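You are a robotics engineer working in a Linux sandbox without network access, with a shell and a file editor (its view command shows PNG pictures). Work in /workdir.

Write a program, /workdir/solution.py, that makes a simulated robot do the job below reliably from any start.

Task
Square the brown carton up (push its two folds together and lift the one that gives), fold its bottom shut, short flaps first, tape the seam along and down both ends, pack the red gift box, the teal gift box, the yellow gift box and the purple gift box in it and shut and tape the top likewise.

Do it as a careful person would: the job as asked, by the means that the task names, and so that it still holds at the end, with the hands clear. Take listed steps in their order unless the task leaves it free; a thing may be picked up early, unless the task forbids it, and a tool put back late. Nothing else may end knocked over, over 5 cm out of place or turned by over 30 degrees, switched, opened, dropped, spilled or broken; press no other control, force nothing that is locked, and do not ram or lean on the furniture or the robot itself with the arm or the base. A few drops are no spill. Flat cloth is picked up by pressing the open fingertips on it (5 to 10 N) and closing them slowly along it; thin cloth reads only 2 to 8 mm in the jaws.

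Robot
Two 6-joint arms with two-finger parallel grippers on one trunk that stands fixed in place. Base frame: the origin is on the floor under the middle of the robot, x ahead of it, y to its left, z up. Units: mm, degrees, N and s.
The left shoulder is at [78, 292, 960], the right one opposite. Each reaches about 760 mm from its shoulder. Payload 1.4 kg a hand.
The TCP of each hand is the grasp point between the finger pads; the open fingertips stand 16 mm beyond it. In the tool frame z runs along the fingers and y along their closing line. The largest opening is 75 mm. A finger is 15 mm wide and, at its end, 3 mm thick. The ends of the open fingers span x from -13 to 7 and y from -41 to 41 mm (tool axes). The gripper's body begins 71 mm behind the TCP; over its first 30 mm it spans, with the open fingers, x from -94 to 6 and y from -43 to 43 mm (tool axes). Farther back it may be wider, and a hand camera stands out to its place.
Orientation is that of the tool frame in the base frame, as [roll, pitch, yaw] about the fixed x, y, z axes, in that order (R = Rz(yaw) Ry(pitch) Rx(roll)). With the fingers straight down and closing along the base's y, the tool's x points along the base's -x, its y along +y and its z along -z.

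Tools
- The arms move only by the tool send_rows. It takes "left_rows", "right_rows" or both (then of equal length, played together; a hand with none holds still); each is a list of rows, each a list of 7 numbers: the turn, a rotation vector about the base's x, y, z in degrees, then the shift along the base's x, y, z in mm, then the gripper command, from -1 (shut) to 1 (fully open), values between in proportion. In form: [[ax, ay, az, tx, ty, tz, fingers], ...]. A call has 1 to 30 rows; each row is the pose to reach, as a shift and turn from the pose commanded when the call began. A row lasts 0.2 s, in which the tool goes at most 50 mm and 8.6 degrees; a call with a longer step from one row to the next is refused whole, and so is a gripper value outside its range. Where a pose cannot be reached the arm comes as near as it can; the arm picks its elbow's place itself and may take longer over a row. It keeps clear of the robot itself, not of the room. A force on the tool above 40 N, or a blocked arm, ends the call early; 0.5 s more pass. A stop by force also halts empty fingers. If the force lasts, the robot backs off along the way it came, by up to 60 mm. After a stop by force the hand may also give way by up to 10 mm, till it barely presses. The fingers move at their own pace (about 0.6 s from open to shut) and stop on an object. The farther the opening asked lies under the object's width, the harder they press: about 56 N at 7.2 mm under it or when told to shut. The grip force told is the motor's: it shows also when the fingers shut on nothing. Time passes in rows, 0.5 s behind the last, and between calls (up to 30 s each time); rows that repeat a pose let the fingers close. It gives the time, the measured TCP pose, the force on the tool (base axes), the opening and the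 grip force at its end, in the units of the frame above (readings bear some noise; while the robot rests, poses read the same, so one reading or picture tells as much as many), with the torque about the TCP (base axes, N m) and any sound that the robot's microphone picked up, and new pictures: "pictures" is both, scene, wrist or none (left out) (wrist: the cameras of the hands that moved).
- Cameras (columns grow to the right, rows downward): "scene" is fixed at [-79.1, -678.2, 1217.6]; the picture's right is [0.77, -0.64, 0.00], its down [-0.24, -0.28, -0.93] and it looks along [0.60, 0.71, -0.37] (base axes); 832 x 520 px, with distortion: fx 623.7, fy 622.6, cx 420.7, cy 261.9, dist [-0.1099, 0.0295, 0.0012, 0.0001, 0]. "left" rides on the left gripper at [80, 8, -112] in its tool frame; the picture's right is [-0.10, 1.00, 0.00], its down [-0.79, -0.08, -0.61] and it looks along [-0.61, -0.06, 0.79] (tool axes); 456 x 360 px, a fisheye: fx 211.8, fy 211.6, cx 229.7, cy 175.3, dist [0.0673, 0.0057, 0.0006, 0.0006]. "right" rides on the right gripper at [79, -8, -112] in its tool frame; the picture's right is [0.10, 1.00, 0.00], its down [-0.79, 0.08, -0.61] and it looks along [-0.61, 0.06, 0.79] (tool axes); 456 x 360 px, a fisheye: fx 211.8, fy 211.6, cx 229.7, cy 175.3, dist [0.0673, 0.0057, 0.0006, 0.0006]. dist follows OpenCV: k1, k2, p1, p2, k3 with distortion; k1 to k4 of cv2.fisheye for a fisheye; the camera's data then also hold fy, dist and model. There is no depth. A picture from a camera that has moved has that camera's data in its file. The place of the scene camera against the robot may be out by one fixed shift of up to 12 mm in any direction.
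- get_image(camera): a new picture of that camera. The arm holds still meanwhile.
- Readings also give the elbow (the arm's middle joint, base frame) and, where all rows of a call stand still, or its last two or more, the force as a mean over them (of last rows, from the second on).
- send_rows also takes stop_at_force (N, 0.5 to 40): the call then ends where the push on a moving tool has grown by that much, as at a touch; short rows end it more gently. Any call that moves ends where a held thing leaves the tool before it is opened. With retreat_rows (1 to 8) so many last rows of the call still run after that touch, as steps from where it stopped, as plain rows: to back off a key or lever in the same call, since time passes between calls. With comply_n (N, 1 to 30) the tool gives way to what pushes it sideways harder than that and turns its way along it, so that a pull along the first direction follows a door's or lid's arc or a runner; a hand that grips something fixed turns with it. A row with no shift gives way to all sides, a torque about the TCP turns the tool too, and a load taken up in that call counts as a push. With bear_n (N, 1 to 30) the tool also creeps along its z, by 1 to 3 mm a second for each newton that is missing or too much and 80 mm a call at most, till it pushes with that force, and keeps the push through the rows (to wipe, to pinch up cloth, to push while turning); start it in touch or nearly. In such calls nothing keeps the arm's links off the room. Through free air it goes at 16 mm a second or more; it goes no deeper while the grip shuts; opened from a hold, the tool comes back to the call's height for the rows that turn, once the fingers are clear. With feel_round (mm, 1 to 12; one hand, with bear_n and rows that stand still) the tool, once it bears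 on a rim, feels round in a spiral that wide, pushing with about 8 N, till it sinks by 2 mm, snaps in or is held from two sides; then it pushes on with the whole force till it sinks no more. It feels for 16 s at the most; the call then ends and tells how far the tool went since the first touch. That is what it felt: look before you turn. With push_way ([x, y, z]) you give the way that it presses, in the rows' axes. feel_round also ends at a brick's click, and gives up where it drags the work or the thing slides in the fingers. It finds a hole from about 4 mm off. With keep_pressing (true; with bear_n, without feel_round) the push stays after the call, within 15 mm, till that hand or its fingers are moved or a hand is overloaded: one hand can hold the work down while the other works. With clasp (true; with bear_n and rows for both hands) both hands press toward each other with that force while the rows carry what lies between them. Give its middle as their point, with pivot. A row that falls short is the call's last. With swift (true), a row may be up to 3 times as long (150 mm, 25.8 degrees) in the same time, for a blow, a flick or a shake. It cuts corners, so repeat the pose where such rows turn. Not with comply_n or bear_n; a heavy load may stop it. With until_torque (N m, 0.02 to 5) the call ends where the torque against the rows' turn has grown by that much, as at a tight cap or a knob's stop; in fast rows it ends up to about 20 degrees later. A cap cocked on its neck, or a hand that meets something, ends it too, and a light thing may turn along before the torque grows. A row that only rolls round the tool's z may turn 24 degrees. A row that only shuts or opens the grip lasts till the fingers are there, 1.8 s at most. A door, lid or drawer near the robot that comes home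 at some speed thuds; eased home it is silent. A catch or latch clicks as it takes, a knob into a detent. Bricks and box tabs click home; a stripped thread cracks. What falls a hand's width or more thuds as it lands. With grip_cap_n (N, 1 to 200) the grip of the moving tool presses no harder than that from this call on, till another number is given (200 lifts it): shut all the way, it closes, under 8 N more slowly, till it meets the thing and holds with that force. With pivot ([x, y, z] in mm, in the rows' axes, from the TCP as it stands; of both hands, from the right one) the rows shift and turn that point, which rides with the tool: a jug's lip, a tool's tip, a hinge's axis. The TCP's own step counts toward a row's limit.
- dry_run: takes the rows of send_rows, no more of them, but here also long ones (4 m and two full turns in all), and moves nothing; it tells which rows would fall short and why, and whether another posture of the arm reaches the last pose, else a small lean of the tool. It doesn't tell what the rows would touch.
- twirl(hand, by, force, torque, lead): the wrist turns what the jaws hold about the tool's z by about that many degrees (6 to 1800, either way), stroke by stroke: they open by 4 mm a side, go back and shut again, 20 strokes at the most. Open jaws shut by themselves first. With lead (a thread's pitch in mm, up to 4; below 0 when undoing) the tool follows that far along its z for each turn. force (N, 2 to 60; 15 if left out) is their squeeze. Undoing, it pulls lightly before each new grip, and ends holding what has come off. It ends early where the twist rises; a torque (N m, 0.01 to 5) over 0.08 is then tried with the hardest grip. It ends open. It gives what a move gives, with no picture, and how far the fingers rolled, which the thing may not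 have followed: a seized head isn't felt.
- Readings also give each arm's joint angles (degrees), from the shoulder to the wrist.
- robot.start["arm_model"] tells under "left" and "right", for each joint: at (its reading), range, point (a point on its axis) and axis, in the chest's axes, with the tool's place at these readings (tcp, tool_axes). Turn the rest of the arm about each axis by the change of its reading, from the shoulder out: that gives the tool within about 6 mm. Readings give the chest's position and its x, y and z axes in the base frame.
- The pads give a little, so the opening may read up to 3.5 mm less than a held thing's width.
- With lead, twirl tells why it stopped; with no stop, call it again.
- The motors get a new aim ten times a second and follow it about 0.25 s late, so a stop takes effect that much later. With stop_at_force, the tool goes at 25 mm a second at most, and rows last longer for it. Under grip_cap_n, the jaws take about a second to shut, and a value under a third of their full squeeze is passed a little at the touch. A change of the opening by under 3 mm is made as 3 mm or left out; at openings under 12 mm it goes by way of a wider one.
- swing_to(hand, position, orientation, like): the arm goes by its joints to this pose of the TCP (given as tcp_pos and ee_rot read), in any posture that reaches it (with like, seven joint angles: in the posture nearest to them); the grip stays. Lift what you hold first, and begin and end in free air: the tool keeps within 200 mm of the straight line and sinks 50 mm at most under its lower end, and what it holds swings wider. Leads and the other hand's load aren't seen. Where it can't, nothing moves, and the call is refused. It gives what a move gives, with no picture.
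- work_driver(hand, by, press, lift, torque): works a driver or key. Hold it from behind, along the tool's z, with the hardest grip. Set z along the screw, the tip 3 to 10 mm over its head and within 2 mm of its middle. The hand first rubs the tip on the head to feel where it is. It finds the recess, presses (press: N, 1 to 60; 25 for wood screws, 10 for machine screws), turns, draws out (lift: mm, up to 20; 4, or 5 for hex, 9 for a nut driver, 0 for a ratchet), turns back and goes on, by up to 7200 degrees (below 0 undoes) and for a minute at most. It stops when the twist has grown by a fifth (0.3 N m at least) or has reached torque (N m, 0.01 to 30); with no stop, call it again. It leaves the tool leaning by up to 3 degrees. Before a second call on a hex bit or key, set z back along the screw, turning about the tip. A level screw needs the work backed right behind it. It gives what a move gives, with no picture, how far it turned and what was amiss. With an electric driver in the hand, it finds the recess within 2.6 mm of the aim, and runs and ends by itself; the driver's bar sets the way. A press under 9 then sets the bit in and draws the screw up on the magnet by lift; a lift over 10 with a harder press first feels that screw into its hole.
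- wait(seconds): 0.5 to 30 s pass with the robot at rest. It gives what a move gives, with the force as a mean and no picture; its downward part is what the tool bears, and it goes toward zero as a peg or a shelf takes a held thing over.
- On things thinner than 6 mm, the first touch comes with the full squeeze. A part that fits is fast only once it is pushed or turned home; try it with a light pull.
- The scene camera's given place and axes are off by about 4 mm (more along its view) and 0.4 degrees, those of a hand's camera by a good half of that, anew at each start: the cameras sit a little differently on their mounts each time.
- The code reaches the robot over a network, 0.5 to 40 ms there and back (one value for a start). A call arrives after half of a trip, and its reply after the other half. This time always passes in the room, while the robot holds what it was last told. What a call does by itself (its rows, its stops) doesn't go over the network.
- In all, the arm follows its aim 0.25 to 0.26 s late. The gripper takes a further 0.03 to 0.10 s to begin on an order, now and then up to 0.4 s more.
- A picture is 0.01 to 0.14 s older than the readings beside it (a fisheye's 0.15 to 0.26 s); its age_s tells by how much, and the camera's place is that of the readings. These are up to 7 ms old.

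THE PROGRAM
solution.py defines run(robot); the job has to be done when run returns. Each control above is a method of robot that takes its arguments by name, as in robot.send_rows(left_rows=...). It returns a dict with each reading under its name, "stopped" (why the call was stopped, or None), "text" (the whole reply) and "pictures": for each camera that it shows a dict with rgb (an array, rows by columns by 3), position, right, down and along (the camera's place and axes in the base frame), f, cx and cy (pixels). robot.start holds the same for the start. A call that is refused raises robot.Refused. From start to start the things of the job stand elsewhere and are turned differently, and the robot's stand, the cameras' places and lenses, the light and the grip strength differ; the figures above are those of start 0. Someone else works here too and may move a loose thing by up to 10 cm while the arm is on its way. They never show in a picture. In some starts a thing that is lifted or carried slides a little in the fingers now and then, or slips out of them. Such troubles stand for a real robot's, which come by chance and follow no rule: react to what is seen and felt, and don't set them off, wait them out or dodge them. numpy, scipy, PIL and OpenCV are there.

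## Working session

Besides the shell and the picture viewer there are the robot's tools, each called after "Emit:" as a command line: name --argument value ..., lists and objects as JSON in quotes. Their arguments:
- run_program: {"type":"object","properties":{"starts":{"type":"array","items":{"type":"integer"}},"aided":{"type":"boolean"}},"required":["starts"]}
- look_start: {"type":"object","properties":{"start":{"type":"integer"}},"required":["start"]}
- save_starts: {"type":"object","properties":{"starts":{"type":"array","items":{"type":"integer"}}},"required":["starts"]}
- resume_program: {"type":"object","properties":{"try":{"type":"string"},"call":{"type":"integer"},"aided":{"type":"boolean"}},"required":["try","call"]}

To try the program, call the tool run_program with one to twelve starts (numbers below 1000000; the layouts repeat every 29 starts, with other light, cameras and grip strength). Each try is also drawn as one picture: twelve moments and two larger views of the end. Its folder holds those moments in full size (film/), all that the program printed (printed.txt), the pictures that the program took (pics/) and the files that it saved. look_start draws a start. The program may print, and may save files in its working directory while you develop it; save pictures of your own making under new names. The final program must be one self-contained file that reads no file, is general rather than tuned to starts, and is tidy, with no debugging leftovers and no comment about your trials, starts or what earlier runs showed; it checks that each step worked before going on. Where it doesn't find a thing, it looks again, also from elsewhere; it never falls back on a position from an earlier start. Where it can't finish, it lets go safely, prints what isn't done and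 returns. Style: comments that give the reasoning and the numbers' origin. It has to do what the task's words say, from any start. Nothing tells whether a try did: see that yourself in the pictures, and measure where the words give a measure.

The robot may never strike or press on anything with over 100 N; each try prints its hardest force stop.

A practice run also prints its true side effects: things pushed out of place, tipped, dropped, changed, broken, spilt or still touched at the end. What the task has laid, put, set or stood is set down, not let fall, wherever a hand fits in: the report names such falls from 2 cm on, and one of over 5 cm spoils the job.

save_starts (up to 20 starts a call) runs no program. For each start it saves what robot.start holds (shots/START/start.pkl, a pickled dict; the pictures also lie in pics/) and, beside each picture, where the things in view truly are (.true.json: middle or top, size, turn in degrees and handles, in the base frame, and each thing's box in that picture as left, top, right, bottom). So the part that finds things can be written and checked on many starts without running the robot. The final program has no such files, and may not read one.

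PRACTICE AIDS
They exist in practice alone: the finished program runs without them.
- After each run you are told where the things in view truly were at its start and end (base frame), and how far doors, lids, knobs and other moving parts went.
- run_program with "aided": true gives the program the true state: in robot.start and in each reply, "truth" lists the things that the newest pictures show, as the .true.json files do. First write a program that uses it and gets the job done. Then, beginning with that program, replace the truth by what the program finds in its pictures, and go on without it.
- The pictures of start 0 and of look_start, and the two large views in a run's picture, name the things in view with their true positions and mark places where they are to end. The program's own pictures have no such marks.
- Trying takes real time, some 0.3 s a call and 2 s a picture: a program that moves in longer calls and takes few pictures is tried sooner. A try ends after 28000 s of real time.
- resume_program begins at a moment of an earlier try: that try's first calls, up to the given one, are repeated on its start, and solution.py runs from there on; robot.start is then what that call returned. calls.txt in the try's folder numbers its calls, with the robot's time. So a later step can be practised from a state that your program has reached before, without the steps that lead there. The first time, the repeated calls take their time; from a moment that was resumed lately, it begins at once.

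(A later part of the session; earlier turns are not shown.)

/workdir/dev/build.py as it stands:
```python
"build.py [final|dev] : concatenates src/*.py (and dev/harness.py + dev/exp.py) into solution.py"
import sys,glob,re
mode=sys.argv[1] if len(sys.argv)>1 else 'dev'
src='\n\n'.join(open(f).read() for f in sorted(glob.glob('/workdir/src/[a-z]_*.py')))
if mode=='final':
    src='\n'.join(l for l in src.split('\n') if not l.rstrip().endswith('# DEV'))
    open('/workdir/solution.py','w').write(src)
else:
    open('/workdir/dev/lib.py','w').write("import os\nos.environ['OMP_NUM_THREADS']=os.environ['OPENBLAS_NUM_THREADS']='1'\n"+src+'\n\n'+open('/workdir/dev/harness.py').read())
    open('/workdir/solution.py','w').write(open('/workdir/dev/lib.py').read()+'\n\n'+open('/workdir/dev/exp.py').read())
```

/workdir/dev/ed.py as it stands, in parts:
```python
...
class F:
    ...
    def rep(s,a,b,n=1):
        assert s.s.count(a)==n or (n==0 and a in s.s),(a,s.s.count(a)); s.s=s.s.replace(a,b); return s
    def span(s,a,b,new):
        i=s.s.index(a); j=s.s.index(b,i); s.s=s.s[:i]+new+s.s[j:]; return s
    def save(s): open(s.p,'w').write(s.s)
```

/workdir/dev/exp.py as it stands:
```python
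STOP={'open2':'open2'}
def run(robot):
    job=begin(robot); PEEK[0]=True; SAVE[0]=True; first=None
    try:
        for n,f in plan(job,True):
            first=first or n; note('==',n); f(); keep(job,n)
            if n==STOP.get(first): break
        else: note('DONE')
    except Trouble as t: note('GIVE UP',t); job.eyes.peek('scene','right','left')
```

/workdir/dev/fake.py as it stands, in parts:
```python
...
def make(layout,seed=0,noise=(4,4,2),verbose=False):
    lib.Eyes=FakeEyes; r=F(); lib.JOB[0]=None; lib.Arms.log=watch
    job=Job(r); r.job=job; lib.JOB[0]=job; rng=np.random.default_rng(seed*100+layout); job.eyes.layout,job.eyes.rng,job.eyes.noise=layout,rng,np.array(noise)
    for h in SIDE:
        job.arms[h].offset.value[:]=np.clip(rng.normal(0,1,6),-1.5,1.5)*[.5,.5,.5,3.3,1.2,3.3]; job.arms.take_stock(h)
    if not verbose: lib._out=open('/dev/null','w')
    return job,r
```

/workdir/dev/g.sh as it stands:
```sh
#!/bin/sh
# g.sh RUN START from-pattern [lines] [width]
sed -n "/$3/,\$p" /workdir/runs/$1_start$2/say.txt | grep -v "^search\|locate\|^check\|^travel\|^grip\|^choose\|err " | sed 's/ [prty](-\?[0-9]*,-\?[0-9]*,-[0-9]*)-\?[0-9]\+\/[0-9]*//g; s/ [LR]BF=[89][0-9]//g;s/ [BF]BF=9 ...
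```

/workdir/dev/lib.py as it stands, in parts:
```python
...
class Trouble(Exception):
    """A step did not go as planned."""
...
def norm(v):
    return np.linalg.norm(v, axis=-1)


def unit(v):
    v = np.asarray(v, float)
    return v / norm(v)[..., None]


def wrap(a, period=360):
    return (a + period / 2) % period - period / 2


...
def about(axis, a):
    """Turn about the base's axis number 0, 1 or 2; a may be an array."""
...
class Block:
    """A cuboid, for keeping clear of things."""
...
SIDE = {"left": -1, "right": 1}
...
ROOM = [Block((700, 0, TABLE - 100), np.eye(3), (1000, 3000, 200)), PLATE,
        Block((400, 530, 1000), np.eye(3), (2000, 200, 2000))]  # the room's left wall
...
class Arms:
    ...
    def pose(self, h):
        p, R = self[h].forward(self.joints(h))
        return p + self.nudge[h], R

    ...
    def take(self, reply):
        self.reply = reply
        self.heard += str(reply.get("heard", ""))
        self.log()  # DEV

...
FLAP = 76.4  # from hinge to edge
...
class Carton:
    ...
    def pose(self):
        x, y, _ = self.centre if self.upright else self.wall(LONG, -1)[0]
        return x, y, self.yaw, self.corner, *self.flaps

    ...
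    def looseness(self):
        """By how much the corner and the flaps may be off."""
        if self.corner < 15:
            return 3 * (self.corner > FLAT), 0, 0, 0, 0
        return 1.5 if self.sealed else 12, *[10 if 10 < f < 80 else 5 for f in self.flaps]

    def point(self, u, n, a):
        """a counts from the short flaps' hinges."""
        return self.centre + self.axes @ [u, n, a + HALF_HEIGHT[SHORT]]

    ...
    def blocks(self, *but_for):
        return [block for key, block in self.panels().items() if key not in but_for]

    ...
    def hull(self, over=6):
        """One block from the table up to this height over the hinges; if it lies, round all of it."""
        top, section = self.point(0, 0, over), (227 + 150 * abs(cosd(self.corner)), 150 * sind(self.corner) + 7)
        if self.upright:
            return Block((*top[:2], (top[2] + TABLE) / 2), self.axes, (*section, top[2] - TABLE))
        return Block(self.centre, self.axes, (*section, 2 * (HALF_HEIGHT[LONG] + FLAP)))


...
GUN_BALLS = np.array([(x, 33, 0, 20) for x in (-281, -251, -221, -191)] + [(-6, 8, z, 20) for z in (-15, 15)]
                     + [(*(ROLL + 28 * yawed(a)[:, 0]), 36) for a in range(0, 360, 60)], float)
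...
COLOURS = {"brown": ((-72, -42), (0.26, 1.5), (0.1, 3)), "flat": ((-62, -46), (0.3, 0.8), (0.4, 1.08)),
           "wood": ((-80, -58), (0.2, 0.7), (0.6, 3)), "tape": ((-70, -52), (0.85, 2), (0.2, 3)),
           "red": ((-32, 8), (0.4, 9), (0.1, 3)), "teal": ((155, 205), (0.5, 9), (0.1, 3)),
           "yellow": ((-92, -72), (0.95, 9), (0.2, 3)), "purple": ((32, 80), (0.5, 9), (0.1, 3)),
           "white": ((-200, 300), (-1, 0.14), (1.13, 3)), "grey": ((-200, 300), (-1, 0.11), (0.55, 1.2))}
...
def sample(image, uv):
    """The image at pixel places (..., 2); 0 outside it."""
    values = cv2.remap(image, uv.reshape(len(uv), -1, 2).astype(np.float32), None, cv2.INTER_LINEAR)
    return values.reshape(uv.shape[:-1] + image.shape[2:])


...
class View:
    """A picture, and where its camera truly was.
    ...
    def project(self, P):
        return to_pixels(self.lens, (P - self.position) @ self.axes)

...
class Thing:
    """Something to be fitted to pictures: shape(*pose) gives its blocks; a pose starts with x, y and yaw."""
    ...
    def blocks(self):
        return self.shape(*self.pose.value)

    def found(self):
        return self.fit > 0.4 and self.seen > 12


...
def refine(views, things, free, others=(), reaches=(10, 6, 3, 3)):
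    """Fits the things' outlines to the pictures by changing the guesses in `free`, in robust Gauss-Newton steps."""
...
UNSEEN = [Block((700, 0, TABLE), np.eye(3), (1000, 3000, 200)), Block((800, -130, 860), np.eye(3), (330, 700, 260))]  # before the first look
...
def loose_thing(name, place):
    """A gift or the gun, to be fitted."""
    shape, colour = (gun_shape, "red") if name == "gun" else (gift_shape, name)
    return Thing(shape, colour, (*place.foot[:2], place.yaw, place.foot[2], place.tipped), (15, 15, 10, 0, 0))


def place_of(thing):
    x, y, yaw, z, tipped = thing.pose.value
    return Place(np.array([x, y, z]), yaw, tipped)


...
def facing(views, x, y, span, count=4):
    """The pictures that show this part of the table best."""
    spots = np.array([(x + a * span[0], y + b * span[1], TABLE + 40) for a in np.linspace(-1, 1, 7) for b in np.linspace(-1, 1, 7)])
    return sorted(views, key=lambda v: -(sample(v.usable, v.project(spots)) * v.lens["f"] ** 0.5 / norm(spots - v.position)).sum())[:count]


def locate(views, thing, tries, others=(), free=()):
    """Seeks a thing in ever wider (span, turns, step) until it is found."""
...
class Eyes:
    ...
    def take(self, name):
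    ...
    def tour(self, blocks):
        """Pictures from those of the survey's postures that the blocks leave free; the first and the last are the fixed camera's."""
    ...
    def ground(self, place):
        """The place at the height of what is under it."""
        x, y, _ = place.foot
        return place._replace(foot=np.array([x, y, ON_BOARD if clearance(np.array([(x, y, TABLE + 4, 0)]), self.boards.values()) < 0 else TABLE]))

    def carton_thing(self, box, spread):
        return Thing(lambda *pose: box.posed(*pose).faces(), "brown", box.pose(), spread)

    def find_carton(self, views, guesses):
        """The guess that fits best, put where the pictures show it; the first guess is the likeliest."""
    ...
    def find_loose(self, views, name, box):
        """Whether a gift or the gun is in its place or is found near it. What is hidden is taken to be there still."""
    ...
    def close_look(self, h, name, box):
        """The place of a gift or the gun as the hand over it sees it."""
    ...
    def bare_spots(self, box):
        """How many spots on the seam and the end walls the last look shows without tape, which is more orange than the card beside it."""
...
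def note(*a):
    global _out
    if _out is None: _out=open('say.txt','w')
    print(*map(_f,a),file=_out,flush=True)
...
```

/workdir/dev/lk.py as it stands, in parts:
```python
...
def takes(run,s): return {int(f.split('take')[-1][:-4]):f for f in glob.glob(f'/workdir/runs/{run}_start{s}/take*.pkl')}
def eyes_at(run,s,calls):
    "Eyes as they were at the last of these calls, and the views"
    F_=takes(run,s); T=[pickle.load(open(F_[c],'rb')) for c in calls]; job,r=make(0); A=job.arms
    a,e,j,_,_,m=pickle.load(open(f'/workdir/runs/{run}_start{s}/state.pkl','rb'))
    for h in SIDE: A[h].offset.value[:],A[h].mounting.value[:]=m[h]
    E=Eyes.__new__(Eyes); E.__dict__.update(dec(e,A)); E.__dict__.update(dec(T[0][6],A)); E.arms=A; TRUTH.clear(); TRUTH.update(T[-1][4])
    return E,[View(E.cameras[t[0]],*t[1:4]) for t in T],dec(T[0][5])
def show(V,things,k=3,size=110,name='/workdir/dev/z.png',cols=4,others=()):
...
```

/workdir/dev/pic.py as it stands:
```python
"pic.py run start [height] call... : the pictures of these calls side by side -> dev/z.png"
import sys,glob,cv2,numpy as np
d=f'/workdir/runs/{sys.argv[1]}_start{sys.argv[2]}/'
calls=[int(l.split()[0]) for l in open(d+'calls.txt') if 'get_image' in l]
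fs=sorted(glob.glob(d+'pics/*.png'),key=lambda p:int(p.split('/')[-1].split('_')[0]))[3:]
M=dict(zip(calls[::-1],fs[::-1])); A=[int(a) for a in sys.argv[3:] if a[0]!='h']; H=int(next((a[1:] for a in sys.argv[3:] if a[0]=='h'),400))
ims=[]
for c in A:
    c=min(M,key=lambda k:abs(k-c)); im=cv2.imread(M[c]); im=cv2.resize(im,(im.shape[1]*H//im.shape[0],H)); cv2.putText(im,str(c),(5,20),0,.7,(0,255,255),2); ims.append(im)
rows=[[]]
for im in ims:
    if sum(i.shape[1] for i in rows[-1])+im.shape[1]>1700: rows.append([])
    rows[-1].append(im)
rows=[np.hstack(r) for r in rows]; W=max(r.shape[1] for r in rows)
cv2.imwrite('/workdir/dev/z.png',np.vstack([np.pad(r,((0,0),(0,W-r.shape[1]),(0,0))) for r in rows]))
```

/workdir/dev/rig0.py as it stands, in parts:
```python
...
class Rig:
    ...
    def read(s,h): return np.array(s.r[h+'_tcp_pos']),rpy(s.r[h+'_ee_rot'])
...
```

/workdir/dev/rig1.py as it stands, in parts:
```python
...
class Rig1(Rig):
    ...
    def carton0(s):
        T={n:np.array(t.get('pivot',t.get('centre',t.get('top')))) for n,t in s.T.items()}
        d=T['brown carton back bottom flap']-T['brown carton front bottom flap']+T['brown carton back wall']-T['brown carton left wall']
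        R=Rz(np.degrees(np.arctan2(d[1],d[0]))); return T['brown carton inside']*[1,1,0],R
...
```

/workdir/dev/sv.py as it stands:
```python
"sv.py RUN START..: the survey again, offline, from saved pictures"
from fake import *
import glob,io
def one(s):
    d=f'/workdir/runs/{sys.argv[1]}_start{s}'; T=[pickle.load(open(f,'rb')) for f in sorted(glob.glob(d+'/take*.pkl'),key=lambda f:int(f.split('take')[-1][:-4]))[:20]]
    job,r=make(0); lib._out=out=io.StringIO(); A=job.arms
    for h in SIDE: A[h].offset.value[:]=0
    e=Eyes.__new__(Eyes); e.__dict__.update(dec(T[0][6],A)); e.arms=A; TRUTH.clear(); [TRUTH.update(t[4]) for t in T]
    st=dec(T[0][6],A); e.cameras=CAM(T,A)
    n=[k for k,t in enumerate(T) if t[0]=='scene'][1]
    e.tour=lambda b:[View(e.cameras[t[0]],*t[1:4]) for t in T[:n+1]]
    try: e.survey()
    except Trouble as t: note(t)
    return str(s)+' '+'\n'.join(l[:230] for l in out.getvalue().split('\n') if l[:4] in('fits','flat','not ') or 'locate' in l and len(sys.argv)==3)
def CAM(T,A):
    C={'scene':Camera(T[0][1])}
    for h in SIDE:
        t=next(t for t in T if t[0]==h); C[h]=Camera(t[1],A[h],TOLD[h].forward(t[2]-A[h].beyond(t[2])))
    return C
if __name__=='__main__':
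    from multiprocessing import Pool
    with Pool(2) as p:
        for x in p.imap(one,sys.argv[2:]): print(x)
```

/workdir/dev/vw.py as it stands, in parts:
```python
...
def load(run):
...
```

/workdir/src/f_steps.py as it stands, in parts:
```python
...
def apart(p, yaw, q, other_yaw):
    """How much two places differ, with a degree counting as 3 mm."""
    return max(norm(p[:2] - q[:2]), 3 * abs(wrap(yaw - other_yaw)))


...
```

```bash
cd /workdir; cat runs/08[025]_*/say.txt runs/090_*/say.txt | grep "^close gun" | sed 's/.*\] //' | awk '{b=int($1/10); h[b]++} END{for(i=0;i<=10;i++) printf "%d:%d ",i*10,h[i]; print "gun close"}';  cat runs/08[025]_*/say.txt runs/090_*/say.txt | grep "^close [rtyp]" | sed 's/.*\] //' | awk '{b=int($1/10); h[b]++} END{for(i=0;i<=10;i++) printf "%d:%d ",i*10,h[i]; print "gift close"}'; cat runs/08[025]_*/say.txt runs/090_*/say.txt | grep "^check gun" | sed 's/.*\] //' | awk '$2>0{b=int($1/10); h[b]++} END{for(i=0;i<=10;i++) printf "%d:%d ",i*10,h[i]; print "gun check"}';  cat runs/08[025]_*/say.txt runs/090_*/say.txt | grep "^check [rtyp]" | sed 's/.*\] //' | awk '$2>0{b=int($1/10); h[b]++} END{for(i=0;i<=10;i++) printf "%d:%d ",i*10,h[i]; print "gift check"}'; ls runs/090_start156/close*; grep -n "^close gun" runs/090_start156/say.txt runs/090_start151/say.txt | cut -c1-110
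```

```text
0:0 10:0 20:0 30:3 40:1 50:1 60:7 70:37 80:66 90:44 100:0 gun close
0:4 10:2 20:0 30:0 40:3 50:7 60:11 70:7 80:31 90:129 100:95 gift close
0:0 10:0 20:0 30:3 40:45 50:45 60:280 70:285 80:61 90:1 100:0 gun check
0:4 10:13 20:35 30:42 40:56 50:220 60:467 70:590 80:450 90:149 100:28 gift check
runs/090_start156/close197.jpg
runs/090_start156/close211.jpg
runs/090_start156/close225.jpg
runs/090_start156/close239.jpg
runs/090_start156/say.txt:366:close gun [-15.3 -12.3 -13.2   0.    0. ] 35 17 48
runs/090_start156/say.txt:392:close gun [-16.8 -13.7  -8.3   0.    0. ] 40 19 47
runs/090_start156/say.txt:418:close gun [-14.7 -12.5  -8.3   0.    0. ] 36 17 47
runs/090_start156/say.txt:444:close gun [-15.  -12.8   0.6   0.    0. ] 53 25 47
runs/090_start151/say.txt:359:close gun [-0.1 -1.4 -0.2  0.   0. ] 82 46 56
runs/090_start151/say.txt:362:close gun [-0.2  1.   0.2  0.   0. ] 76 42 55
runs/090_start151/say.txt:383:close gun [ 6.3 -3.7 -1.1  0.   0. ] 97 57 59
runs/090_start151/say.txt:386:close gun [-0.3  0.3 -0.   0.   0. ] 93 53 57
runs/090_start151/say.txt:940:close gun [ 1.6 -3.9 -1.1  0.   0. ] 95 56 59
runs/090_start151/say.txt:944:close gun [-2.   2.7  0.1  0.   0. ] 95 53 56
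runs/090_start151/say.txt:1043:close gun [-1.4  1.5  0.2  0.   0. ] 63 33 52
runs/090_start151/say.txt:1046:close gun [-1.2 -0.4 -0.1  0.   0. ] 67 37 55
```

```bash
cd /workdir/dev; python3 - <<'E'
from ed import F
F('e').span('''    def find_loose(self''','''    def close_look(self''','''    def find_loose(self, views, name, box):
        """Sees whether a gift or the gun is in its place, or else near it. What is hidden is taken to be there still."""
        place, others, missing = self.places[name], box.blocks() + self.blocks(name), name in self.missing
        best = loose_thing(name, place)
        refine(facing(views, *place.foot[:2], (50, 50), 6), [best], [best.pose], others, (6, 3))
        note('check', name, best.pose.value - best.pose.mean, round(100 * best.fit), best.seen)  # DEV
        if missing or best.fit < 0.5 and best.sought > 25:
            # The old place has the benefit of the doubt, and so has a gift that stands.
            shapes = [(0, range(-90, 91, 6), 0)] if name == "gun" else [(0, range(-45, 45, 15), 0), (90, range(-90, 90, 15), 0.15)]
            bar = best.fit + (0.05 if missing else 0.25)
            for tipped, turns, handicap in shapes if missing else shapes[:1]:
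                thing = loose_thing(name, place._replace(tipped=tipped))
                locate(views, thing, [((150, 150), turns, 6)], others)
                thing.pose.value[3] = thing.pose.mean[3] = self.ground(place_of(thing)).foot[2]
                refine(facing(views, *thing.pose.value[:2], (50, 50), 6), [thing], [thing.pose], others, (6, 3))
                if thing.found() and thing.fit - handicap > bar:
                    best, bar = thing, thing.fit - handicap
            note('FOUND', name, best.pose.value, round(100 * best.fit), best.seen)  # DEV
        if best.found() and (missing or best.fit > 0.6 and apart(*place[:2], *place_of(best)[:2]) > 15):
            self.places[name] = place_of(best)
            self.missing.discard(name)

    def look(self, guesses):
        """Finds the carton and sees to the other things: from where the hands are, and from all round if one is missing."""
        views = self.views = [self.take(name) for name in ("scene", "right", "left")]
        box = self.find_carton(views, guesses)
        if not box or self.missing:
            views = self.tour(ROOM + UNSEEN + self.blocks() + ([box.hull(FLAP)] if box else UNSEEN_CARTON))
            box = box or self.find_carton(views, guesses)
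        if not box:
            raise Trouble("the carton is not to be seen")
        for name in self.places:
            self.find_loose(views, name, box)
        if self.missing:
            raise Trouble("not to be seen: " + ", ".join(self.missing))
        return box

''').span('''    def bare_spots(self''',None,'''    def seam_is_bare(self, box):
        """Whether the last look shows the seam without tape, which is twice as far from grey as the card beside it."""
        spots = np.array([[box.point(u, n, 6) for n in (-10, 10, -50, 50)] for u in range(-96, 97, 32)])
        excess = []
        for view in self.views:
            chroma, usable = (sample(image, view.project(spots)) for image in (view.chroma, view.usable))
            excess.append(chroma[:, :2].sum(1) / (chroma[:, 2:].sum(1) + 1e-6) * (usable.min(1) > 0.9))
        best = np.max(excess, 0)
        note('tape', best)  # DEV
        return ((0 < best) & (best < 1.15)).sum() > 3
''') if False else None
E
cat ed.py; cat > t30.py <<'E'
from lk import *
import sys
F_=takes('090',160); T=[pickle.load(open(F_[c],'rb')) for c in sorted(F_)[:20]]
job,r=make(0); A=job.arms
for h in SIDE: A[h].offset.value[:]=0
C=CAM(T,A); V=[View(C[t[0]],*t[1:4]) for t in T]
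print({k:c.table for k,c in C.items()})
v=V[3]; k=456/380
for n,(x,y) in dict(carton=(1445-1240,165),board=(1438-1240,95),red=(1452-1240,60),yellow=(1492-1240,57),teal=(1452-1240,100),purple=(1482-1240,93)).items():
    x,y=int(x*k),int(y*k); print(n,v.lens['rgb'][y,x],v.hue[y,x].round(),v.chroma[y,x].round(2),v.brightness[y,x].round(2))
v=V[4]
for n,(x,y) in dict(carton=(205,185),board=(100,85),red=(100,150),yellow=(130,100),teal=(157,172),purple=(180,125)).items():
    x,y=int(x*k),int(y*k); print(n,v.lens['rgb'][y,x],v.hue[y,x].round(),v.chroma[y,x].round(2),v.brightness[y,x].round(2))
E
python3 t30.py
```

```text
"tiny editing helper: F('f').rep(a,b).save()"
import glob
class F:
    def __init__(s,k): s.p=glob.glob(f'/workdir/src/{k}_*.py')[0] if len(k)==1 else '/workdir/'+k; s.s=open(s.p).read()
    def rep(s,a,b,n=1):
        assert s.s.count(a)==n or (n==0 and a in s.s),(a,s.s.count(a)); s.s=s.s.replace(a,b); return s
    def span(s,a,b,new):
        i=s.s.index(a); j=s.s.index(b,i); s.s=s.s[:i]+new+s.s[j:]; return s
    def save(s): open(s.p,'w').write(s.s)
{'scene': array([128.4, 134.8, 141.6], dtype=float32), 'left': array([254.2, 254.2, 249.4], dtype=float32), 'right': array([109.5, 123.8, 131.1], dtype=float32)}
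carton [255 255 223] -89.0 0.11 0.96
board [152 141  94] -80.0 0.39 0.45
red [255 223 223] 2.0 0.2 0.84
yellow [255 255 250] -90.0 0.02 1.0
teal [199 210 196] 212.0 0.09 0.76
purple [106  64 106] 45.0 0.45 0.44
carton [255 255 207] -90.0 0.18 0.94
board [154 129  62] -74.0 0.65 0.45
red [255  52  40] -7.0 1.43 0.46
yellow [254 252  44] -90.0 1.52 0.73
teal [ 53 254 255] 179.0 1.4 0.74
purple [206 125 253] 55.0 0.82 0.78
```

```bash
cd /workdir/dev; python3 - <<'E'
from ed import F
F('d').rep('''        self.chroma, self.brightness = np.hypot(red - green, blue - green), self.image.mean(-1)
''','''        self.chroma, self.brightness = np.hypot(red - green, blue - green), self.image.mean(-1)
        self.glare = np.clip((image.max(-1) - 242) / 10, 0, 1)  # overexposure pales a colour and shifts its hue
''').rep('''            hue, chroma, brightness = COLOURS[name]
            self.colours[name] = within(self.hue, *hue, 6) * within(self.chroma, *chroma, 0.08) * within(self.brightness, *brightness, 0.08)
''','''            (first, last), (palest, deepest), brightness = COLOURS[name]
            self.colours[name] = (within(self.hue, first - 25 * self.glare, last + 10 * self.glare, 6) * within(self.brightness, *brightness, 0.08)
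                                  * within(self.chroma, palest * (1 - 0.7 * self.glare), deepest, 0.08))
''').span('''COLOURS = {''','''

def within''','''COLOURS = {"brown": ((-72, -42), (0.26, 1.5), (0.1, 3)),
           "red": ((-32, 8), (0.4, 9), (0.1, 3)), "teal": ((155, 205), (0.5, 9), (0.1, 3)),
           "yellow": ((-92, -72), (0.95, 9), (0.2, 3)), "purple": ((32, 80), (0.5, 9), (0.1, 3)),
           "white": ((-200, 300), (-1, 0.14), (1.13, 3)), "grey": ((-200, 300), (-1, 0.11), (0.55, 1.2))}
''').save()
e=F('e')
e.span('''    def find_loose(self''','''    def close_look(self''','''    def find_loose(self, views, name, box):
        """Sees whether a gift or the gun is in its place, or else near it. What is hidden is taken to be there still."""
        place, others, missing = self.places[name], box.blocks() + self.blocks(name), name in self.missing
        best = loose_thing(name, place)
        refine(facing(views, *place.foot[:2], (50, 50), 6), [best], [best.pose], others, (6, 3))
        note('check', name, best.pose.value - best.pose.mean, round(100 * best.fit), best.seen)  # DEV
        if missing or best.fit < 0.5 and best.sought > 25:
            # The old place has the benefit of the doubt, and so has a gift that stands.
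            shapes = [(0, range(-90, 91, 6), 0)] if name == "gun" else [(0, range(-45, 45, 15), 0), (90, range(-90, 90, 15), 0.15)]
            bar = best.fit + (0.05 if missing else 0.25)
            for tipped, turns, handicap in shapes if missing else shapes[:1]:
                thing = loose_thing(name, place._replace(tipped=tipped))
                locate(views, thing, [((150, 150), turns, 6)], others)
                thing.pose.value[3] = thing.pose.mean[3] = self.ground(place_of(thing)).foot[2]
                refine(facing(views, *thing.pose.value[:2], (50, 50), 6), [thing], [thing.pose], others, (6, 3))
                if thing.found() and thing.fit - handicap > bar:
                    best, bar = thing, thing.fit - handicap
            note('FOUND', name, best.pose.value, round(100 * best.fit), best.seen)  # DEV
        if best.found() and (missing or best.fit > 0.6 and apart(*place[:2], *place_of(best)[:2]) > 18):
            self.places[name] = place_of(best)
            self.missing.discard(name)

    def look(self, guesses):
        """Finds the carton and sees to the other things: from where the hands are, and from all round if one is missing."""
        views = self.views = [self.take(name) for name in ("scene", "right", "left")]
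        box = self.find_carton(views, guesses)
        if not box or self.missing:
            views = self.tour(ROOM + UNSEEN + self.blocks() + [guess.hull(FLAP) for guess in ([box] if box else guesses)])
            box = box or self.find_carton(views, guesses)
        if not box:
            raise Trouble("the carton is not to be seen")
        for name in self.places:
            self.find_loose(views, name, box)
        if self.missing:
            raise Trouble("not to be seen: " + ", ".join(self.missing))
        return box

''')
e.s=e.s[:e.s.index('    def bare_spots(self')]+'''    def seam_is_bare(self, box):
        """Whether the last look shows most of the seam without tape, which is twice as far from grey as the card beside it."""
        spots = np.array([[box.point(u, n, 6) for n in (-10, 10, -50, 50)] for u in range(-96, 97, 32)])
        best = np.zeros(len(spots))
        for view in self.views:
            chroma, usable = (sample(image, view.project(spots)) for image in (view.chroma, view.usable))
            best = np.maximum(best, chroma[:, :2].sum(1) / (chroma[:, 2:].sum(1) + 1e-6) * (usable.min(1) > 0.9))
        note('tape', best)  # DEV
        return ((0 < best) & (best < 1.15)).sum() > 4
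'''
e.save()
F('f').rep('''not self.eyes.bare_spots(self.box)''','''not self.eyes.seam_is_bare(self.box)''').rep('''and no spot is seen bare''','''and it doesn't look bare''').rep('''def apart(p, yaw, q, other_yaw):
    """How much two places differ, with a degree counting as 3 mm."""
    return max(norm(p[:2] - q[:2]), 3 * abs(wrap(yaw - other_yaw)))


''','').save()
F('a').rep('''class Guess:''','''def apart(p, yaw, q, other_yaw):
    """How much two places differ, with a degree counting as 3 mm."""
    return max(norm(p[:2] - q[:2]), 3 * abs(wrap(yaw - other_yaw)))


class Guess:''').save()
E
grep -n "bare_spots" *.py | grep -v "^lib\|t[0-9]" ; sed -i 's/bare_spots/seam_is_bare/' fake.py; python3 build.py; python3 sv.py 090 160 169 | cut -c1-250
```

```text
fake.py:62:    def bare_spots(s,*a): return 0
160 fits 70 {'red': 86, 'teal': 74, 'yellow': 81, 'purple': 76, 'gun': 58, 'tape': 64, 'gift': 62, 'card': 49} card [ 818.8 -221.6    3.9]
flat [-5.6 -5.1 -0.2] red [-3.7 -3.4 -0.1] teal [-4.3 -3.3 -0.1] yellow [-3.8 -3.9  0.3] purple [-4.4 -3.8  0.2] gun [-6.3 -4.6  0.2] tape [-7.  -5.3  0.3] gift [-3.5 -4.5  0.2]
169 fits 94 {'red': 85, 'teal': 74, 'yellow': 72, 'purple': 77, 'gun': 65, 'tape': 80, 'gift': 85, 'card': 75} card [ 682.1 -136.7   -7.8]
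flat [-1.2  0.  -0.1] red [-0.9  0.5 -0.7] teal [-0.6  0.8 -0.2] yellow [ 0.3  1.  -0.3] purple [ 0.3  0.8 -0.3] gun [-1.4 -0.9 -0.5] tape [-1.7 -1.1 -0.5] gift [-0.1 -0.  -0.4]
```

```bash
cd /workdir; grep -n "FOUND\|^== \|TROUBLE" runs/090_start156/say.txt | head -16 | cut -c1-100 | tr '\n' ';'; echo; grep -n "FOUND\|TROUBLE\|^close [rtyp]" runs/090_start157/say.txt | head -16 | cut -c1-100; dev/g.sh 090 162 "^== tape$" 46 150 | tail -32
```

```text
1:== survey;65:== open;113:== open2;157:== stand;195:FOUND gun [ 644.3 -541.2    8.4  748.     0. ] 41 53;198:== square;235:== short;285:== long;323:FOUND gun [ 643.7 -541.5    8.4  748.     0. ] 41 56;326:== long2;363:== tape;367:TROUBLE not where it was: gun;386:FOUND gun [ 643.8 -541.5    8.4  748.     0. ] 41 63;389:== tape;393:TROUBLE not where it was: gun;412:FOUND gun [ 643.6 -541.7    8.3  748.     0. ] 45 68;
414:TROUBLE not where it was: gun
433:FOUND gun [ 531.4 -509.7    1.7  748.     0. ] 68 91
646:FOUND teal [435.8  12.2  69.8 748.    0. ] 34 10
689:close red [-1.3 -0.4  0.1  0.   0. ] 95 40 42
693:close red [-1.   1.1 -0.1  0.   0. ] 100 42 42
729:close teal [-0.1 -3.6  0.2  0.   0. ] 98 41 42
732:close teal [-5.1 -2.4  1.2  0.   0. ] 12 5 42
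733:TROUBLE not where it was: teal
750:FOUND teal [440.   38.8  62.5 748.   90. ] 78 38
761:close teal [ 0.1 -6.3 -9.2  0.   0. ] 52 22 42
763:TROUBLE something is in the right hand's way
786:close teal [ 5.2 -0.1 -8.2  0.   0. ] 57 24 42
788:TROUBLE something is in the right hand's way
811:close teal [ 9.4  3.3 -7.4  0.   0. ] 55 23 42
815:close teal [13.6  5.4 -0.8  0.   0. ] 40 17 42
821:TROUBLE a grip has missed
LOOK 91 [ 443.8 -169.7 -49.6 89.1 90.3 90.2 44.9 45.7] up
226 473s l(-515,171,69) e(2,-1,-2) F(0,0,2) o75 r(342,-235,-66) e(5,1,2) F(0,0,0) o52 
close gun [ 6.8 0.6 -1.1 0. 0. ] 97 56 58
228 474s r(343,-232,-94) e(4,-2,4) F(1,1,-1) o52 
229 476s r(336,-230,-105) e(-3,0,-8) F(0,0,1) o52 
230 476s r(337,-229,-100) e(-2,0,-2) F(0,0,1) o52 
close gun [0.8 1.2 0.1 0. 0. ] 93 50 54
232 478s r(343,-228,-133) e(4,0,10) F(1,1,-2) o52 
233 479s r(339,-230,-142) e(0,-1,1) F(0,1,-1) o52 
234 481s r(339,-229,-143) e(0,0,-1) F(0,1,-1) o22 
235 485s r(344,-219,-64) e(6,9,4) F(0,-2,-2) stopped in row 13 (right hand): the held thing left the tool; the commanded pose is now the measured one 
CUT stopped in row 13 (right hand): the held thing left the tool; the commanded pose is now the measured one None
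236 486s l(-515,171,85) e(0,0,0) F(0,0,0) o75 r(344,-218,-64) e(0,0,0) F(0,-1,-5) 
237 487s 
TROUBLE a move was cut short: stopped in row 13 (right hand): the held thing left the tool; the commanded pose is now the measured one | BBF=45 FBF=47
241 488s l(-515,171,85) e(0,0,0) F(0,0,0) o75 r(345,-218,-62) e(0,0,0) F(0,0,0) 
242 489s l(-515,171,97) e(0,0,0) F(0,0,0) o75 
243 490s r(343,-222,-48) e(-1,2,-4) F(0,-1,1) 
244 491s 
245 498s l(-434,111,78) e(-4,0,2) F(0,0,-1) o75 r(-168,-109,77) e(3,0,1) F(0,0,-1) o75 
LOOK 91 [ 443.9 -169.7 -49.6 89. 90.5 90.2 44.9 45.6] up
FOUND gun [ 541.9 -530.5 38.6 748. 0. ] 74 96
249 501s 
=== KEPT tape at call 249
== tape
250 509s l(-516,173,73) e(1,1,2) F(0,0,-2) o75 r(357,-279,-70) e(-2,2,-3) F(-1,0,1) o52 
close gun [ 2. -0.9 -2.1 0. 0. ] 65 34 52
252 510s r(355,-280,-100) e(-1,1,-2) F(0,0,1) o52 
253 511s 
close gun [-3. -0.4 -0.2 0. 0. ] 76 41 54
255 513s r(358,-282,-134) e(3,1,9) F(0,0,-1) o52 
256 514s r(356,-285,-141) e(1,-2,2) F(0,0,-2) o52 
```

```bash
cd /workdir; dev/g.sh 090 162 "KEPT tape at call 249" 110 140 | grep -v "^close\|^sight" | sed -n '8,74p' | cut -c1-130
```

```text
256 514s r(356,-285,-141) e(1,-2,2) F(0,0,-2) o52 
257 514s r(353,-286,-145) e(-1,-2,-2) F(0,0,-1) o52 
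258 517s r(354,-285,-146) e(-1,-1,-4) F(0,0,0) o22 
259 519s r(332,-278,-145) e(2,-4,-2) F(0,1,2) o22 
260 521s r(332,-277,-146) e(2,-3,0) F(0,1,-1) o22 
261 522s r(330,-275,-146) e(1,-1,-3) F(0,0,0) o52 
262 524s r(329,-276,-77) e(-1,-2,-4) F(-1,0,1) o52 
263 530s l(-431,112,75) e(-1,0,-1) F(0,0,1) o75 r(-169,-109,77) e(2,0,1) F(0,0,-1) o75 
LOOK 90 [ 443.9 -169.7 -49.6 89. 90.6 90.3 44.9 45.7] up
267 538s l(-513,173,71) e(3,1,-1) F(0,0,0) o75 r(339,-206,-47) e(3,30,20) F(0,0,0) o52 
268 540s r(336,-233,-66) e(0,3,2) F(0,0,0) o52 
270 541s r(337,-236,-94) e(-1,0,4) F(0,0,-1) o52 
271 542s r(337,-236,-99) e(-1,0,-1) F(0,0,-1) o52 
273 544s r(339,-233,-142) e(1,4,1) F(0,0,-1) o52 
274 544s r(340,-237,-143) e(2,-1,0) F(0,0,-1) o52 
275 547s r(339,-237,-143) e(1,-1,0) F(0,0,-1) o22 
276 550s r(337,-238,-78) e(-1,-2,-10) F(-1,-1,2) o22 
holder 52
277 557s r(160,-54,39) e(-6,-54,59) F(0,-1,0) o22 
278 559s r(165,1,-12) e(-1,1,8) F(0,1,-2) o22 
279 564s l(-54,-2,77) e(-4,-2,2) F(-1,0,-1) o75 
281 565s l(-53,-1,59) e(-3,-1,1) F(0,0,-1) o75 r(145,-1,-41) e(1,-1,-1) F(0,0,0) o22 
282 566s l(-50,0,59) e(0,0,1) F(0,0,-1) o75 
283 570s l(-49,-1,12) e(1,-1,2) F(1,0,-12) o49 L83/15 
284 572s l(-47,-2,15) e(3,-2,9) F(2,0,-13) o49 L89/16 r(126,0,-41) e(0,0,-1) F(-1,0,0) o22 | (445,-172,866)y-50
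286 575s l(-48,-1,14) e(2,-1,8) F(3,0,-14) o49 L88/15 r(127,0,-39) e(1,0,1) F(-6,0,0) o22 L52/14 
287 577s r(127,0,-17) e(1,0,1) F(-7,1,1) o22 L54/14 | (445,-172,866)y-50
slid 1.0
289 580s r(87,-2,18) e(-13,-2,-3) F(0,-1,0) o22 
290 584s r(71,-1,18) e(1,-1,-1) F(-1,0,-9) o22 
291 585s r(49,0,17) e(4,0,-1) F(-1,0,-9) o22 | (445,-172,866)y-50
press 1.9 19.0 -78.0 [[-0.78 -0.49 -0.38] [0.62 -0.55 -0.56]]
293 592s l(-50,0,61) e(0,0,1) F(0,0,0) o50 
294 596s l(-78,61,56) e(0,3,6) F(1,-1,-1) 
295 598s l(-78,61,25) e(0,3,5) F(1,-1,-1) r(47,2,18) e(2,2,-1) F(-1,-1,-9) o22 
296 601s l(-79,57,10) e(-1,-1,4) F(1,-1,-14) L87/15 r(44,3,18) e(-1,3,-1) F(-1,-1,-8) o22 | (442,-174,866)y-50 FBF=53
298 604s r(-3,0,17) e(-8,0,-1) F(-1,0,-7) o22 
299 607s r(-38,0,18) e(-3,0,-1) F(0,1,-8) o22 
300 609s r(-65,-2,18) e(0,-2,-1) F(1,2,-8) o22 
301 612s r(-88,0,17) e(2,0,-2) F(-2,-1,-6) o22 
302 616s r(-136,0,-13) e(0,0,-3) F(0,0,0) o22 | (443,-174,866)y-50 FBF=53
304 617s r(-128,-2,-14) e(-2,-2,-2) F(4,1,-1) o22 
slid -1.8
305 619s l(-77,56,10) e(-1,-2,4) F(-1,0,-13) L86/15 r(-122,-3,-12) e(4,-3,2) F(6,0,-1) o22 | (446,-176,866)y-50 FBF=53
307 620s r(-122,-2,-28) e(4,-2,4) F(6,0,-1) o22 | (446,-176,866)y-50 FBF=53
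309 622s r(-122,-1,-48) e(4,-1,2) F(6,0,-1) o22 | (446,-176,866)y-50 FBF=53
311 625s r(-124,0,-51) e(5,0,-1) F(4,0,-1) o22 
312 626s r(-129,7,-43) e(5,7,7) F(2,-1,-1) o22 
313 627s r(-130,14,-44) e(4,14,18) F(3,2,-4) o22 
314 629s l(-77,58,10) e(-1,0,4) F(-1,-1,-13) L86/15 r(-140,27,-38) e(0,27,28) F(1,-1,-2) o22 
TROUBLE the tape isn't cut | (448,-176,866)y-50 FBF=53
318 631s l(-86,68,21) e(1,1,2) F(-1,0,-1) r(-152,15,160) e(-3,1,8) F(1,0,-1) o22 
319 632s l(-102,78,16) e(1,-2,-3) F(-1,1,1) 
320 634s r(-151,-3,164) e(-1,3,10) F(0,-3,-1) o22 
321 640s r(-136,1,-47) e(0,1,3) F(1,0,-1) o22 
322 643s r(-94,-15,-42) e(35,-15,8) F(0,0,-1) o22 
323 645s r(-105,-4,-46) e(29,-4,4) F(-1,-3,2) o22 
324 646s r(-105,-5,-54) e(29,-5,8) F(0,0,-1) o22 
325 648s r(-121,4,-60) e(19,4,6) F(0,-1,0) o22 
TROUBLE the tape isn't cut
326 648s l(-102,78,15) e(0,0,-1) F(0,0,0) r(-137,8,131) e(1,0,1) F(0,0,0) o22 
327 650s l(-109,83,27) e(0,-2,-6) F(-1,1,1) 
328 650s r(-137,6,134) e(1,2,3) F(0,-3,0) o22 
329 655s l(-122,79,210) e(1,1,-4) F(-1,0,0) r(-138,2,309) e(0,-1,2) F(0,0,-1) o22 
330 662s r(341,-139,165) e(2,98,233) F(0,0,-1) o22 
331 665s r(341,-235,-64) e(2,1,4) F(0,1,-1) o22 
332 667s r(341,-238,-113) e(2,-2,4) F(0,1,-1) o22 
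```

```bash
cd /workdir; python3 dev/pic.py 090 162 h330 288 303 310 315 316 317
```

```text
(no output)
```

View /workdir/dev/z.png

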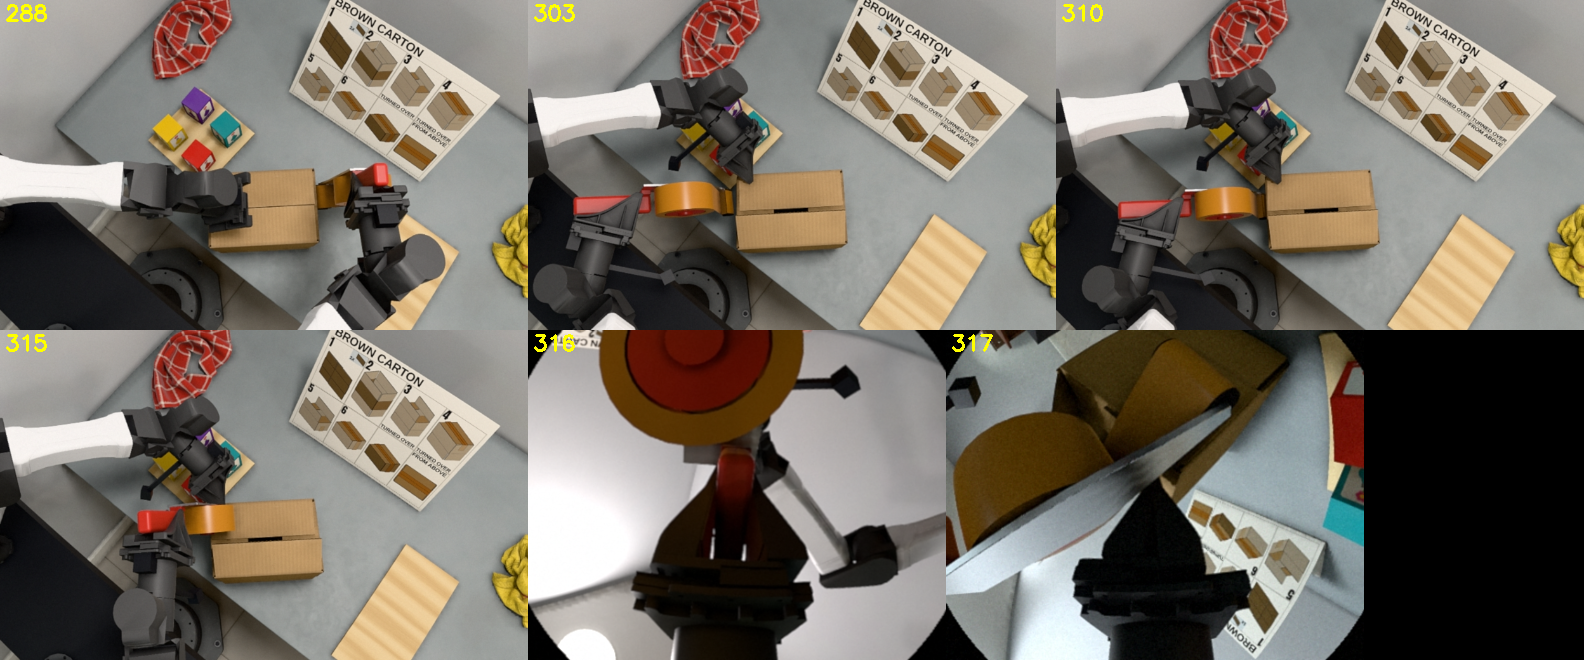

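```bash
cd /workdir; for s in 162 151 146 172 163 145; do echo "-- $s"; grep -B4 "^slid" runs/090_start$s/say.txt | grep -v "^  \|^--" | awk '/^slid/{n++; if(n%2==1) print p2 " || " p1 " || " $0} {p2=p1; p1=$0}' | sed 's/l([^)]*) e([^)]*) F([^)]*) o[0-9]* L[0-9\/]*//g; s/ o22//g; s/ [0-9]*s //g' | head -3 | cut -c1-170; done; grep -n "rip\|snap" runs/090_start162/say.txt | head -5 | cut -c1-140
```

```text
-- 162
286 r(127,0,-39) e(1,0,1) F(-6,0,0) L52/14   || 287r(127,0,-17) e(1,0,1) F(-7,1,1) L54/14   || slid 1.0
381 r(127,-3,-39) e(1,-3,1) F(-6,1,-1) L51/14   || 382r(127,0,-19) e(1,0,-1) F(-6,1,1) L55/14  rip || slid 1.2
742 r(128,2,-37) e(2,2,3) F(-6,0,-1) L49/14  rip || 743r(127,3,-16) e(1,3,2) F(-6,-1,1) L48/13  rip || slid 1.0
-- 151
229 r(128,1,-38) e(2,1,2) F(-6,0,0) L51/14  rip || 230r(127,2,-17) e(1,2,1) F(-6,-1,1) L53/13  rip || slid 1.1
584 r(128,1,-39) e(2,1,1) F(-6,0,-1) L52/14  rip || 585r(128,3,-16) e(2,3,2) F(-6,0,1) L52/13  rip || slid 1.6
-- 146
239 r(122,-1,-39) e(-4,-1,1) F(-6,0,0) L47/13  rip || 240r(122,1,-15) e(-4,1,3) F(-6,0,1) L49/12  rip, rip || slid -4.1
574 r(122,1,-39) e(-4,1,1) F(-6,0,0) L46/13  rip || 575r(122,1,-16) e(-4,1,2) F(-6,0,1) L47/12  rip || slid -4.4
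-- 172
304 r(124,-2,-40) e(-2,-2,0) F(-6,1,0) L49/13  rip || 305r(124,1,-18) e(-2,1,0) F(-6,0,1) L51/13  rip || slid -2.3
661 r(124,0,-40) e(-2,0,0) F(-6,0,0) L49/13  rip || 662r(123,3,-17) e(-3,3,1) F(-6,-2,2) L49/13  rip || slid -2.8
726 r(125,0,-39) e(-1,0,1) F(-6,-2,1) L50/13  rip || 727r(125,0,-15) e(-1,0,3) F(-6,-1,1) L50/13  rip || slid -1.4
-- 163
242 r(126,1,-38) e(0,1,2) F(-6,0,0) L52/14  rip || 243r(125,1,-16) e(-1,1,2) F(-6,0,2) L54/13  rip || slid -0.8
672 r(126,0,-39) e(0,0,1) F(-6,0,0) L50/14  rip || 673r(125,1,-17) e(-1,1,1) F(-6,-1,2) L50/13  rip || slid -0.7
739 r(126,1,-40) e(0,1,0) F(-6,-1,0) L50/14  rip || 740r(125,1,-16) e(-1,1,2) F(-6,-1,1) L51/13  rip || slid -0.6
-- 145
248 r(125,1,-38) e(-1,1,2) F(-6,-1,0) L50/14  rip || 249r(125,0,-17) e(-1,0,1) F(-6,0,1) L53/13  rip || slid -1.2
626 r(125,-1,-39) e(-1,-1,1) F(-6,0,0) L49/13  rip || 627r(124,1,-15) e(-2,1,3) F(-6,-1,1) L47/12  rip || slid -2.0
694 r(126,1,-38) e(0,1,2) F(-6,-1,0) L50/14  rip || 695r(126,2,-17) e(0,2,1) F(-6,-1,2) L51/13  rip || slid -0.4
192:grip [3]
229:grip [3 3]
317:grip [2.7]
354:grip [2.7]
389:grip [21.7]
```

```bash
cd /workdir; grep -c rip runs/090_start162/say.txt; sed -n '/^286 /,/^325 /p' runs/090_start162/say.txt | grep -c "rip"; sed -n '283,290p' runs/090_start162/calls.txt | cut -c1-200; ls runs/090_start162/pics | wc -l; ls runs/090_start162/pics | tail -3;  cd dev; python3 - <<'E'
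from lk import *
for s,near in ((162,(280,375,737)),(151,(224,))):
    F_=takes('090',s)
    for c in near:
        k=min(F_,key=lambda x:abs(x-c)); T=pickle.load(open(F_[k],'rb')); print(s,k,T[0],T[4].get('red tape gun'))
E
```

```text
48
0
283 570.4 s send_rows
284 572.1 s send_rows
285 572.2 s get_image
286 574.7 s send_rows
287 576.7 s send_rows
288 576.7 s get_image
289 580.4 s send_rows
290 583.8 s send_rows
528
842_right.png
843_left.json
843_left.png
162 280 left {'name': 'red tape gun', 'centre': [592.0, -338.0, 1043.0], 'size': [307.0, 125.0, 58.0], 'yaw': 62.0, 'tilt': 96, 'foot_top_z': [885.0, 1202.0], 'handles': [[576.0, -335.0, 1137.0]], 'call': 280}
162 375 left {'name': 'red tape gun', 'centre': [596.0, -342.0, 1038.0], 'size': [307.0, 125.0, 58.0], 'yaw': 122.0, 'tilt': 90, 'foot_top_z': [882.0, 1195.0], 'handles': [[587.0, -333.0, 1133.0]], 'call': 375}
162 736 left {'name': 'red tape gun', 'centre': [606.0, -367.0, 968.0], 'size': [307.0, 125.0, 58.0], 'yaw': 104.0, 'tilt': 91, 'foot_top_z': [812.0, 1124.0], 'handles': [[597.0, -356.0, 1062.0]], 'call': 736}
151 223 left {'name': 'red tape gun', 'centre': [582.0, -320.0, 1039.0], 'size': [307.0, 125.0, 58.0], 'yaw': 119.0, 'tilt': 90, 'foot_top_z': [882.0, 1195.0], 'handles': [[573.0, -310.0, 1133.0]], 'call': 223}
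```

```bash
cd /workdir; python3 dev/pic.py 090 162 h400 280 375 736
```

```text
(no output)
```

View /workdir/dev/z.png

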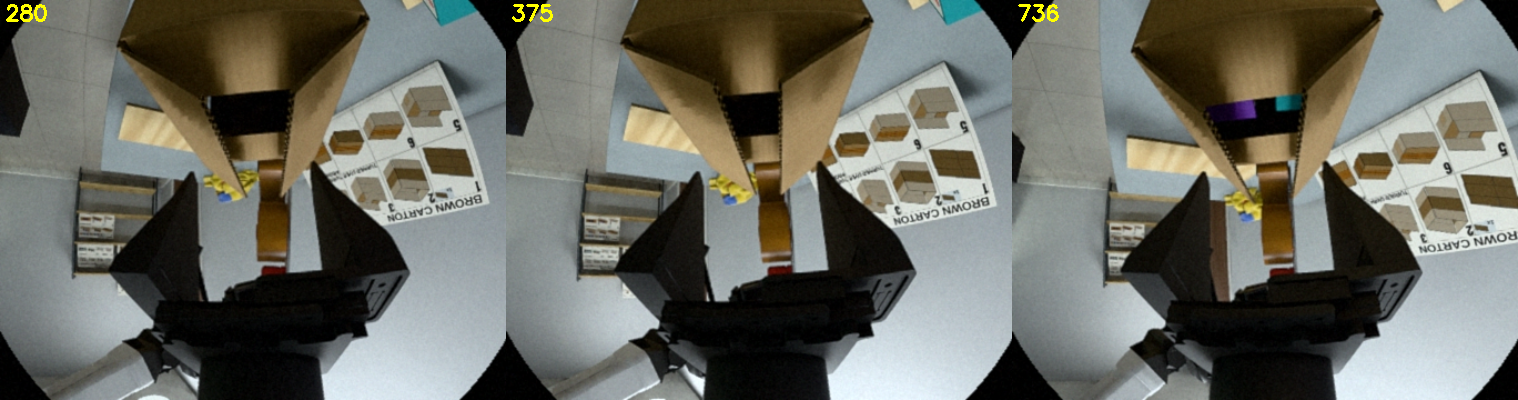

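```bash
cd /workdir/dev; cat > t31.py <<'E'
from lk import *
import re
lib.COLOURS['tape']=((-72,-48),(0.75,2.5),(0.1,3))
IM=[]
def one(run,s):
    txt=open(f'/workdir/runs/{run}_start{s}/say.txt').read().split('\n'); F_=takes(run,s)
    for k,l in enumerate(txt):
        if not l.startswith('holder'): continue
        j=next((j for j in range(k,len(txt)) if txt[j].startswith('sight')),None)
        if j is None: continue
        c=int(txt[j-1].split()[0])+1
        if c not in F_: continue
        T=pickle.load(open(F_[c],'rb')); E,V,box=eyes_at(run,s,[c]); B=T[3]; i=np.flatnonzero(B[:,3]==39); i=next(a for a in i if (B[a:a+6,3]==39).all() and B[a-1,3]==23)
        G=B[i-6:i+6,:3]; R,_=Rotation.align_vectors(G-G.mean(0),GUN_BALLS[:,:3]-GUN_BALLS[:,:3].mean(0)); axes=R.as_matrix(); o=G.mean(0)-axes@GUN_BALLS[:,:3].mean(0)
        v=View(E.cameras['left'],T[1],T[2],np.delete(B,range(i-6,i+6),0)); v.stray.spread[:]=np.repeat([0.25,3.5],3)
        th=E.carton_thing(box,(0,0,.5,*np.divide(box.looseness(),4))); refine([v],[th],[th.pose,v.stray],E.blocks(),(8,5,3))
        band=Thing(lambda off,skew:[Block(o+axes@(about(1,skew)@[-70,0,0]+off*Z),axes@about(1,skew),(130,16,48))],'tape',(0,0),(10,5))
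        refine([v],[band],[band.pose],box.blocks(),(12,8,4,3))
        g=T[4]['red tape gun']; W={n:np.array(t['centre']) for n,t in T[4].items() if 'wall' in n and t['call']==c}
        tr=''
        if len(W)>=3:
            f,b=W.get('brown carton front wall'),W.get('brown carton back wall')
            if f is not None and b is not None:
                cen=(f+b)/2; N=unit((b-f)*[1,1,0]); N*=np.sign(N@box.N); hz=np.array(g['handles'][0]); gc=np.array(g['centre'])
                tr=f"true centre n {(gc-cen)@N:.0f} believed {(o+axes@[-141,50,0]-box.centre)@box.N:.0f}"
        nxt=[x for x in txt[j:j+16] if 'F(-6' in x or 'F(-7' in x or 'F(-5' in x][:2]
        print(run,s,c,band.pose.value,round(band.fit*100),band.seen,'tilt',g['tilt'],tr,['rip' in x for x in nxt],flush=True)
        if len(IM)<12: IM.extend(show([v],[band],k=2,size=130,others=box.blocks(),cols=1))
for s in (162,145,146,151,163,172,157): one('090',s)
while len(IM)%6: IM.append(IM[0]*0)
cv2.imwrite('z.png',np.vstack([np.hstack(IM[j:j+6]) for j in range(0,len(IM),6)])[...,::-1])
E
python3 t31.py 2>&1 | tail -32
```

```text
090 162 280 [-18.6   3.8] 47 17 tilt 96  [False, False]
090 162 375 [-4.3 -0.2] 44 16 tilt 90  [False, True]
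090 162 736 [-2.7  0. ] 69 25 tilt 91  [True, True]
090 145 242 [ 5.2 -1.7] 39 15 tilt 91  [True, True]
090 145 619 [ 1.9 -0.5] 39 18 tilt 91  [True, True]
090 145 687 [-0.8  1. ] 50 18 tilt 91  [True, True]
090 145 752 [-1.3  0.4] 47 18 tilt 91  [True, True]
090 145 818 [2.1 1. ] 50 18 tilt 91  [True, True]
090 145 884 [ 0.3 -0.8] 47 18 tilt 91  [True, True]
090 146 233 [-2.3  0.2] 47 16 tilt 90  [True, True]
090 146 568 [-4.1  0.5] 42 19 tilt 91  [True, True]
090 151 223 [-0.9 -0.5] 44 16 tilt 90  [True, True]
090 151 577 [-2.1 -0.6] 50 18 tilt 91  [True, True]
090 163 236 [-3.2  0.2] 63 22 tilt 91  [True, True]
090 163 665 [-1.5  0.5] 66 19 tilt 90  [True, True]
090 163 732 [-1.9  0.5] 47 17 tilt 90  [True, True]
090 163 797 [-1.7  0.4] 50 18 tilt 91  [False, True]
090 163 864 [0.7 0. ] 53 19 tilt 90  [True, True]
090 163 930 [-1.7  0.5] 53 19 tilt 90  [True, True]
090 172 297 [-1.1 -0.4] 53 16 tilt 90  [True, True]
090 172 654 [-1.6  0.8] 48 19 tilt 90  [True, True]
090 172 719 [-4.8  1.1] 47 17 tilt 90  [True, True]
090 157 271 [-0.5 -0.6] 55 16 tilt 89  [True, True]
```

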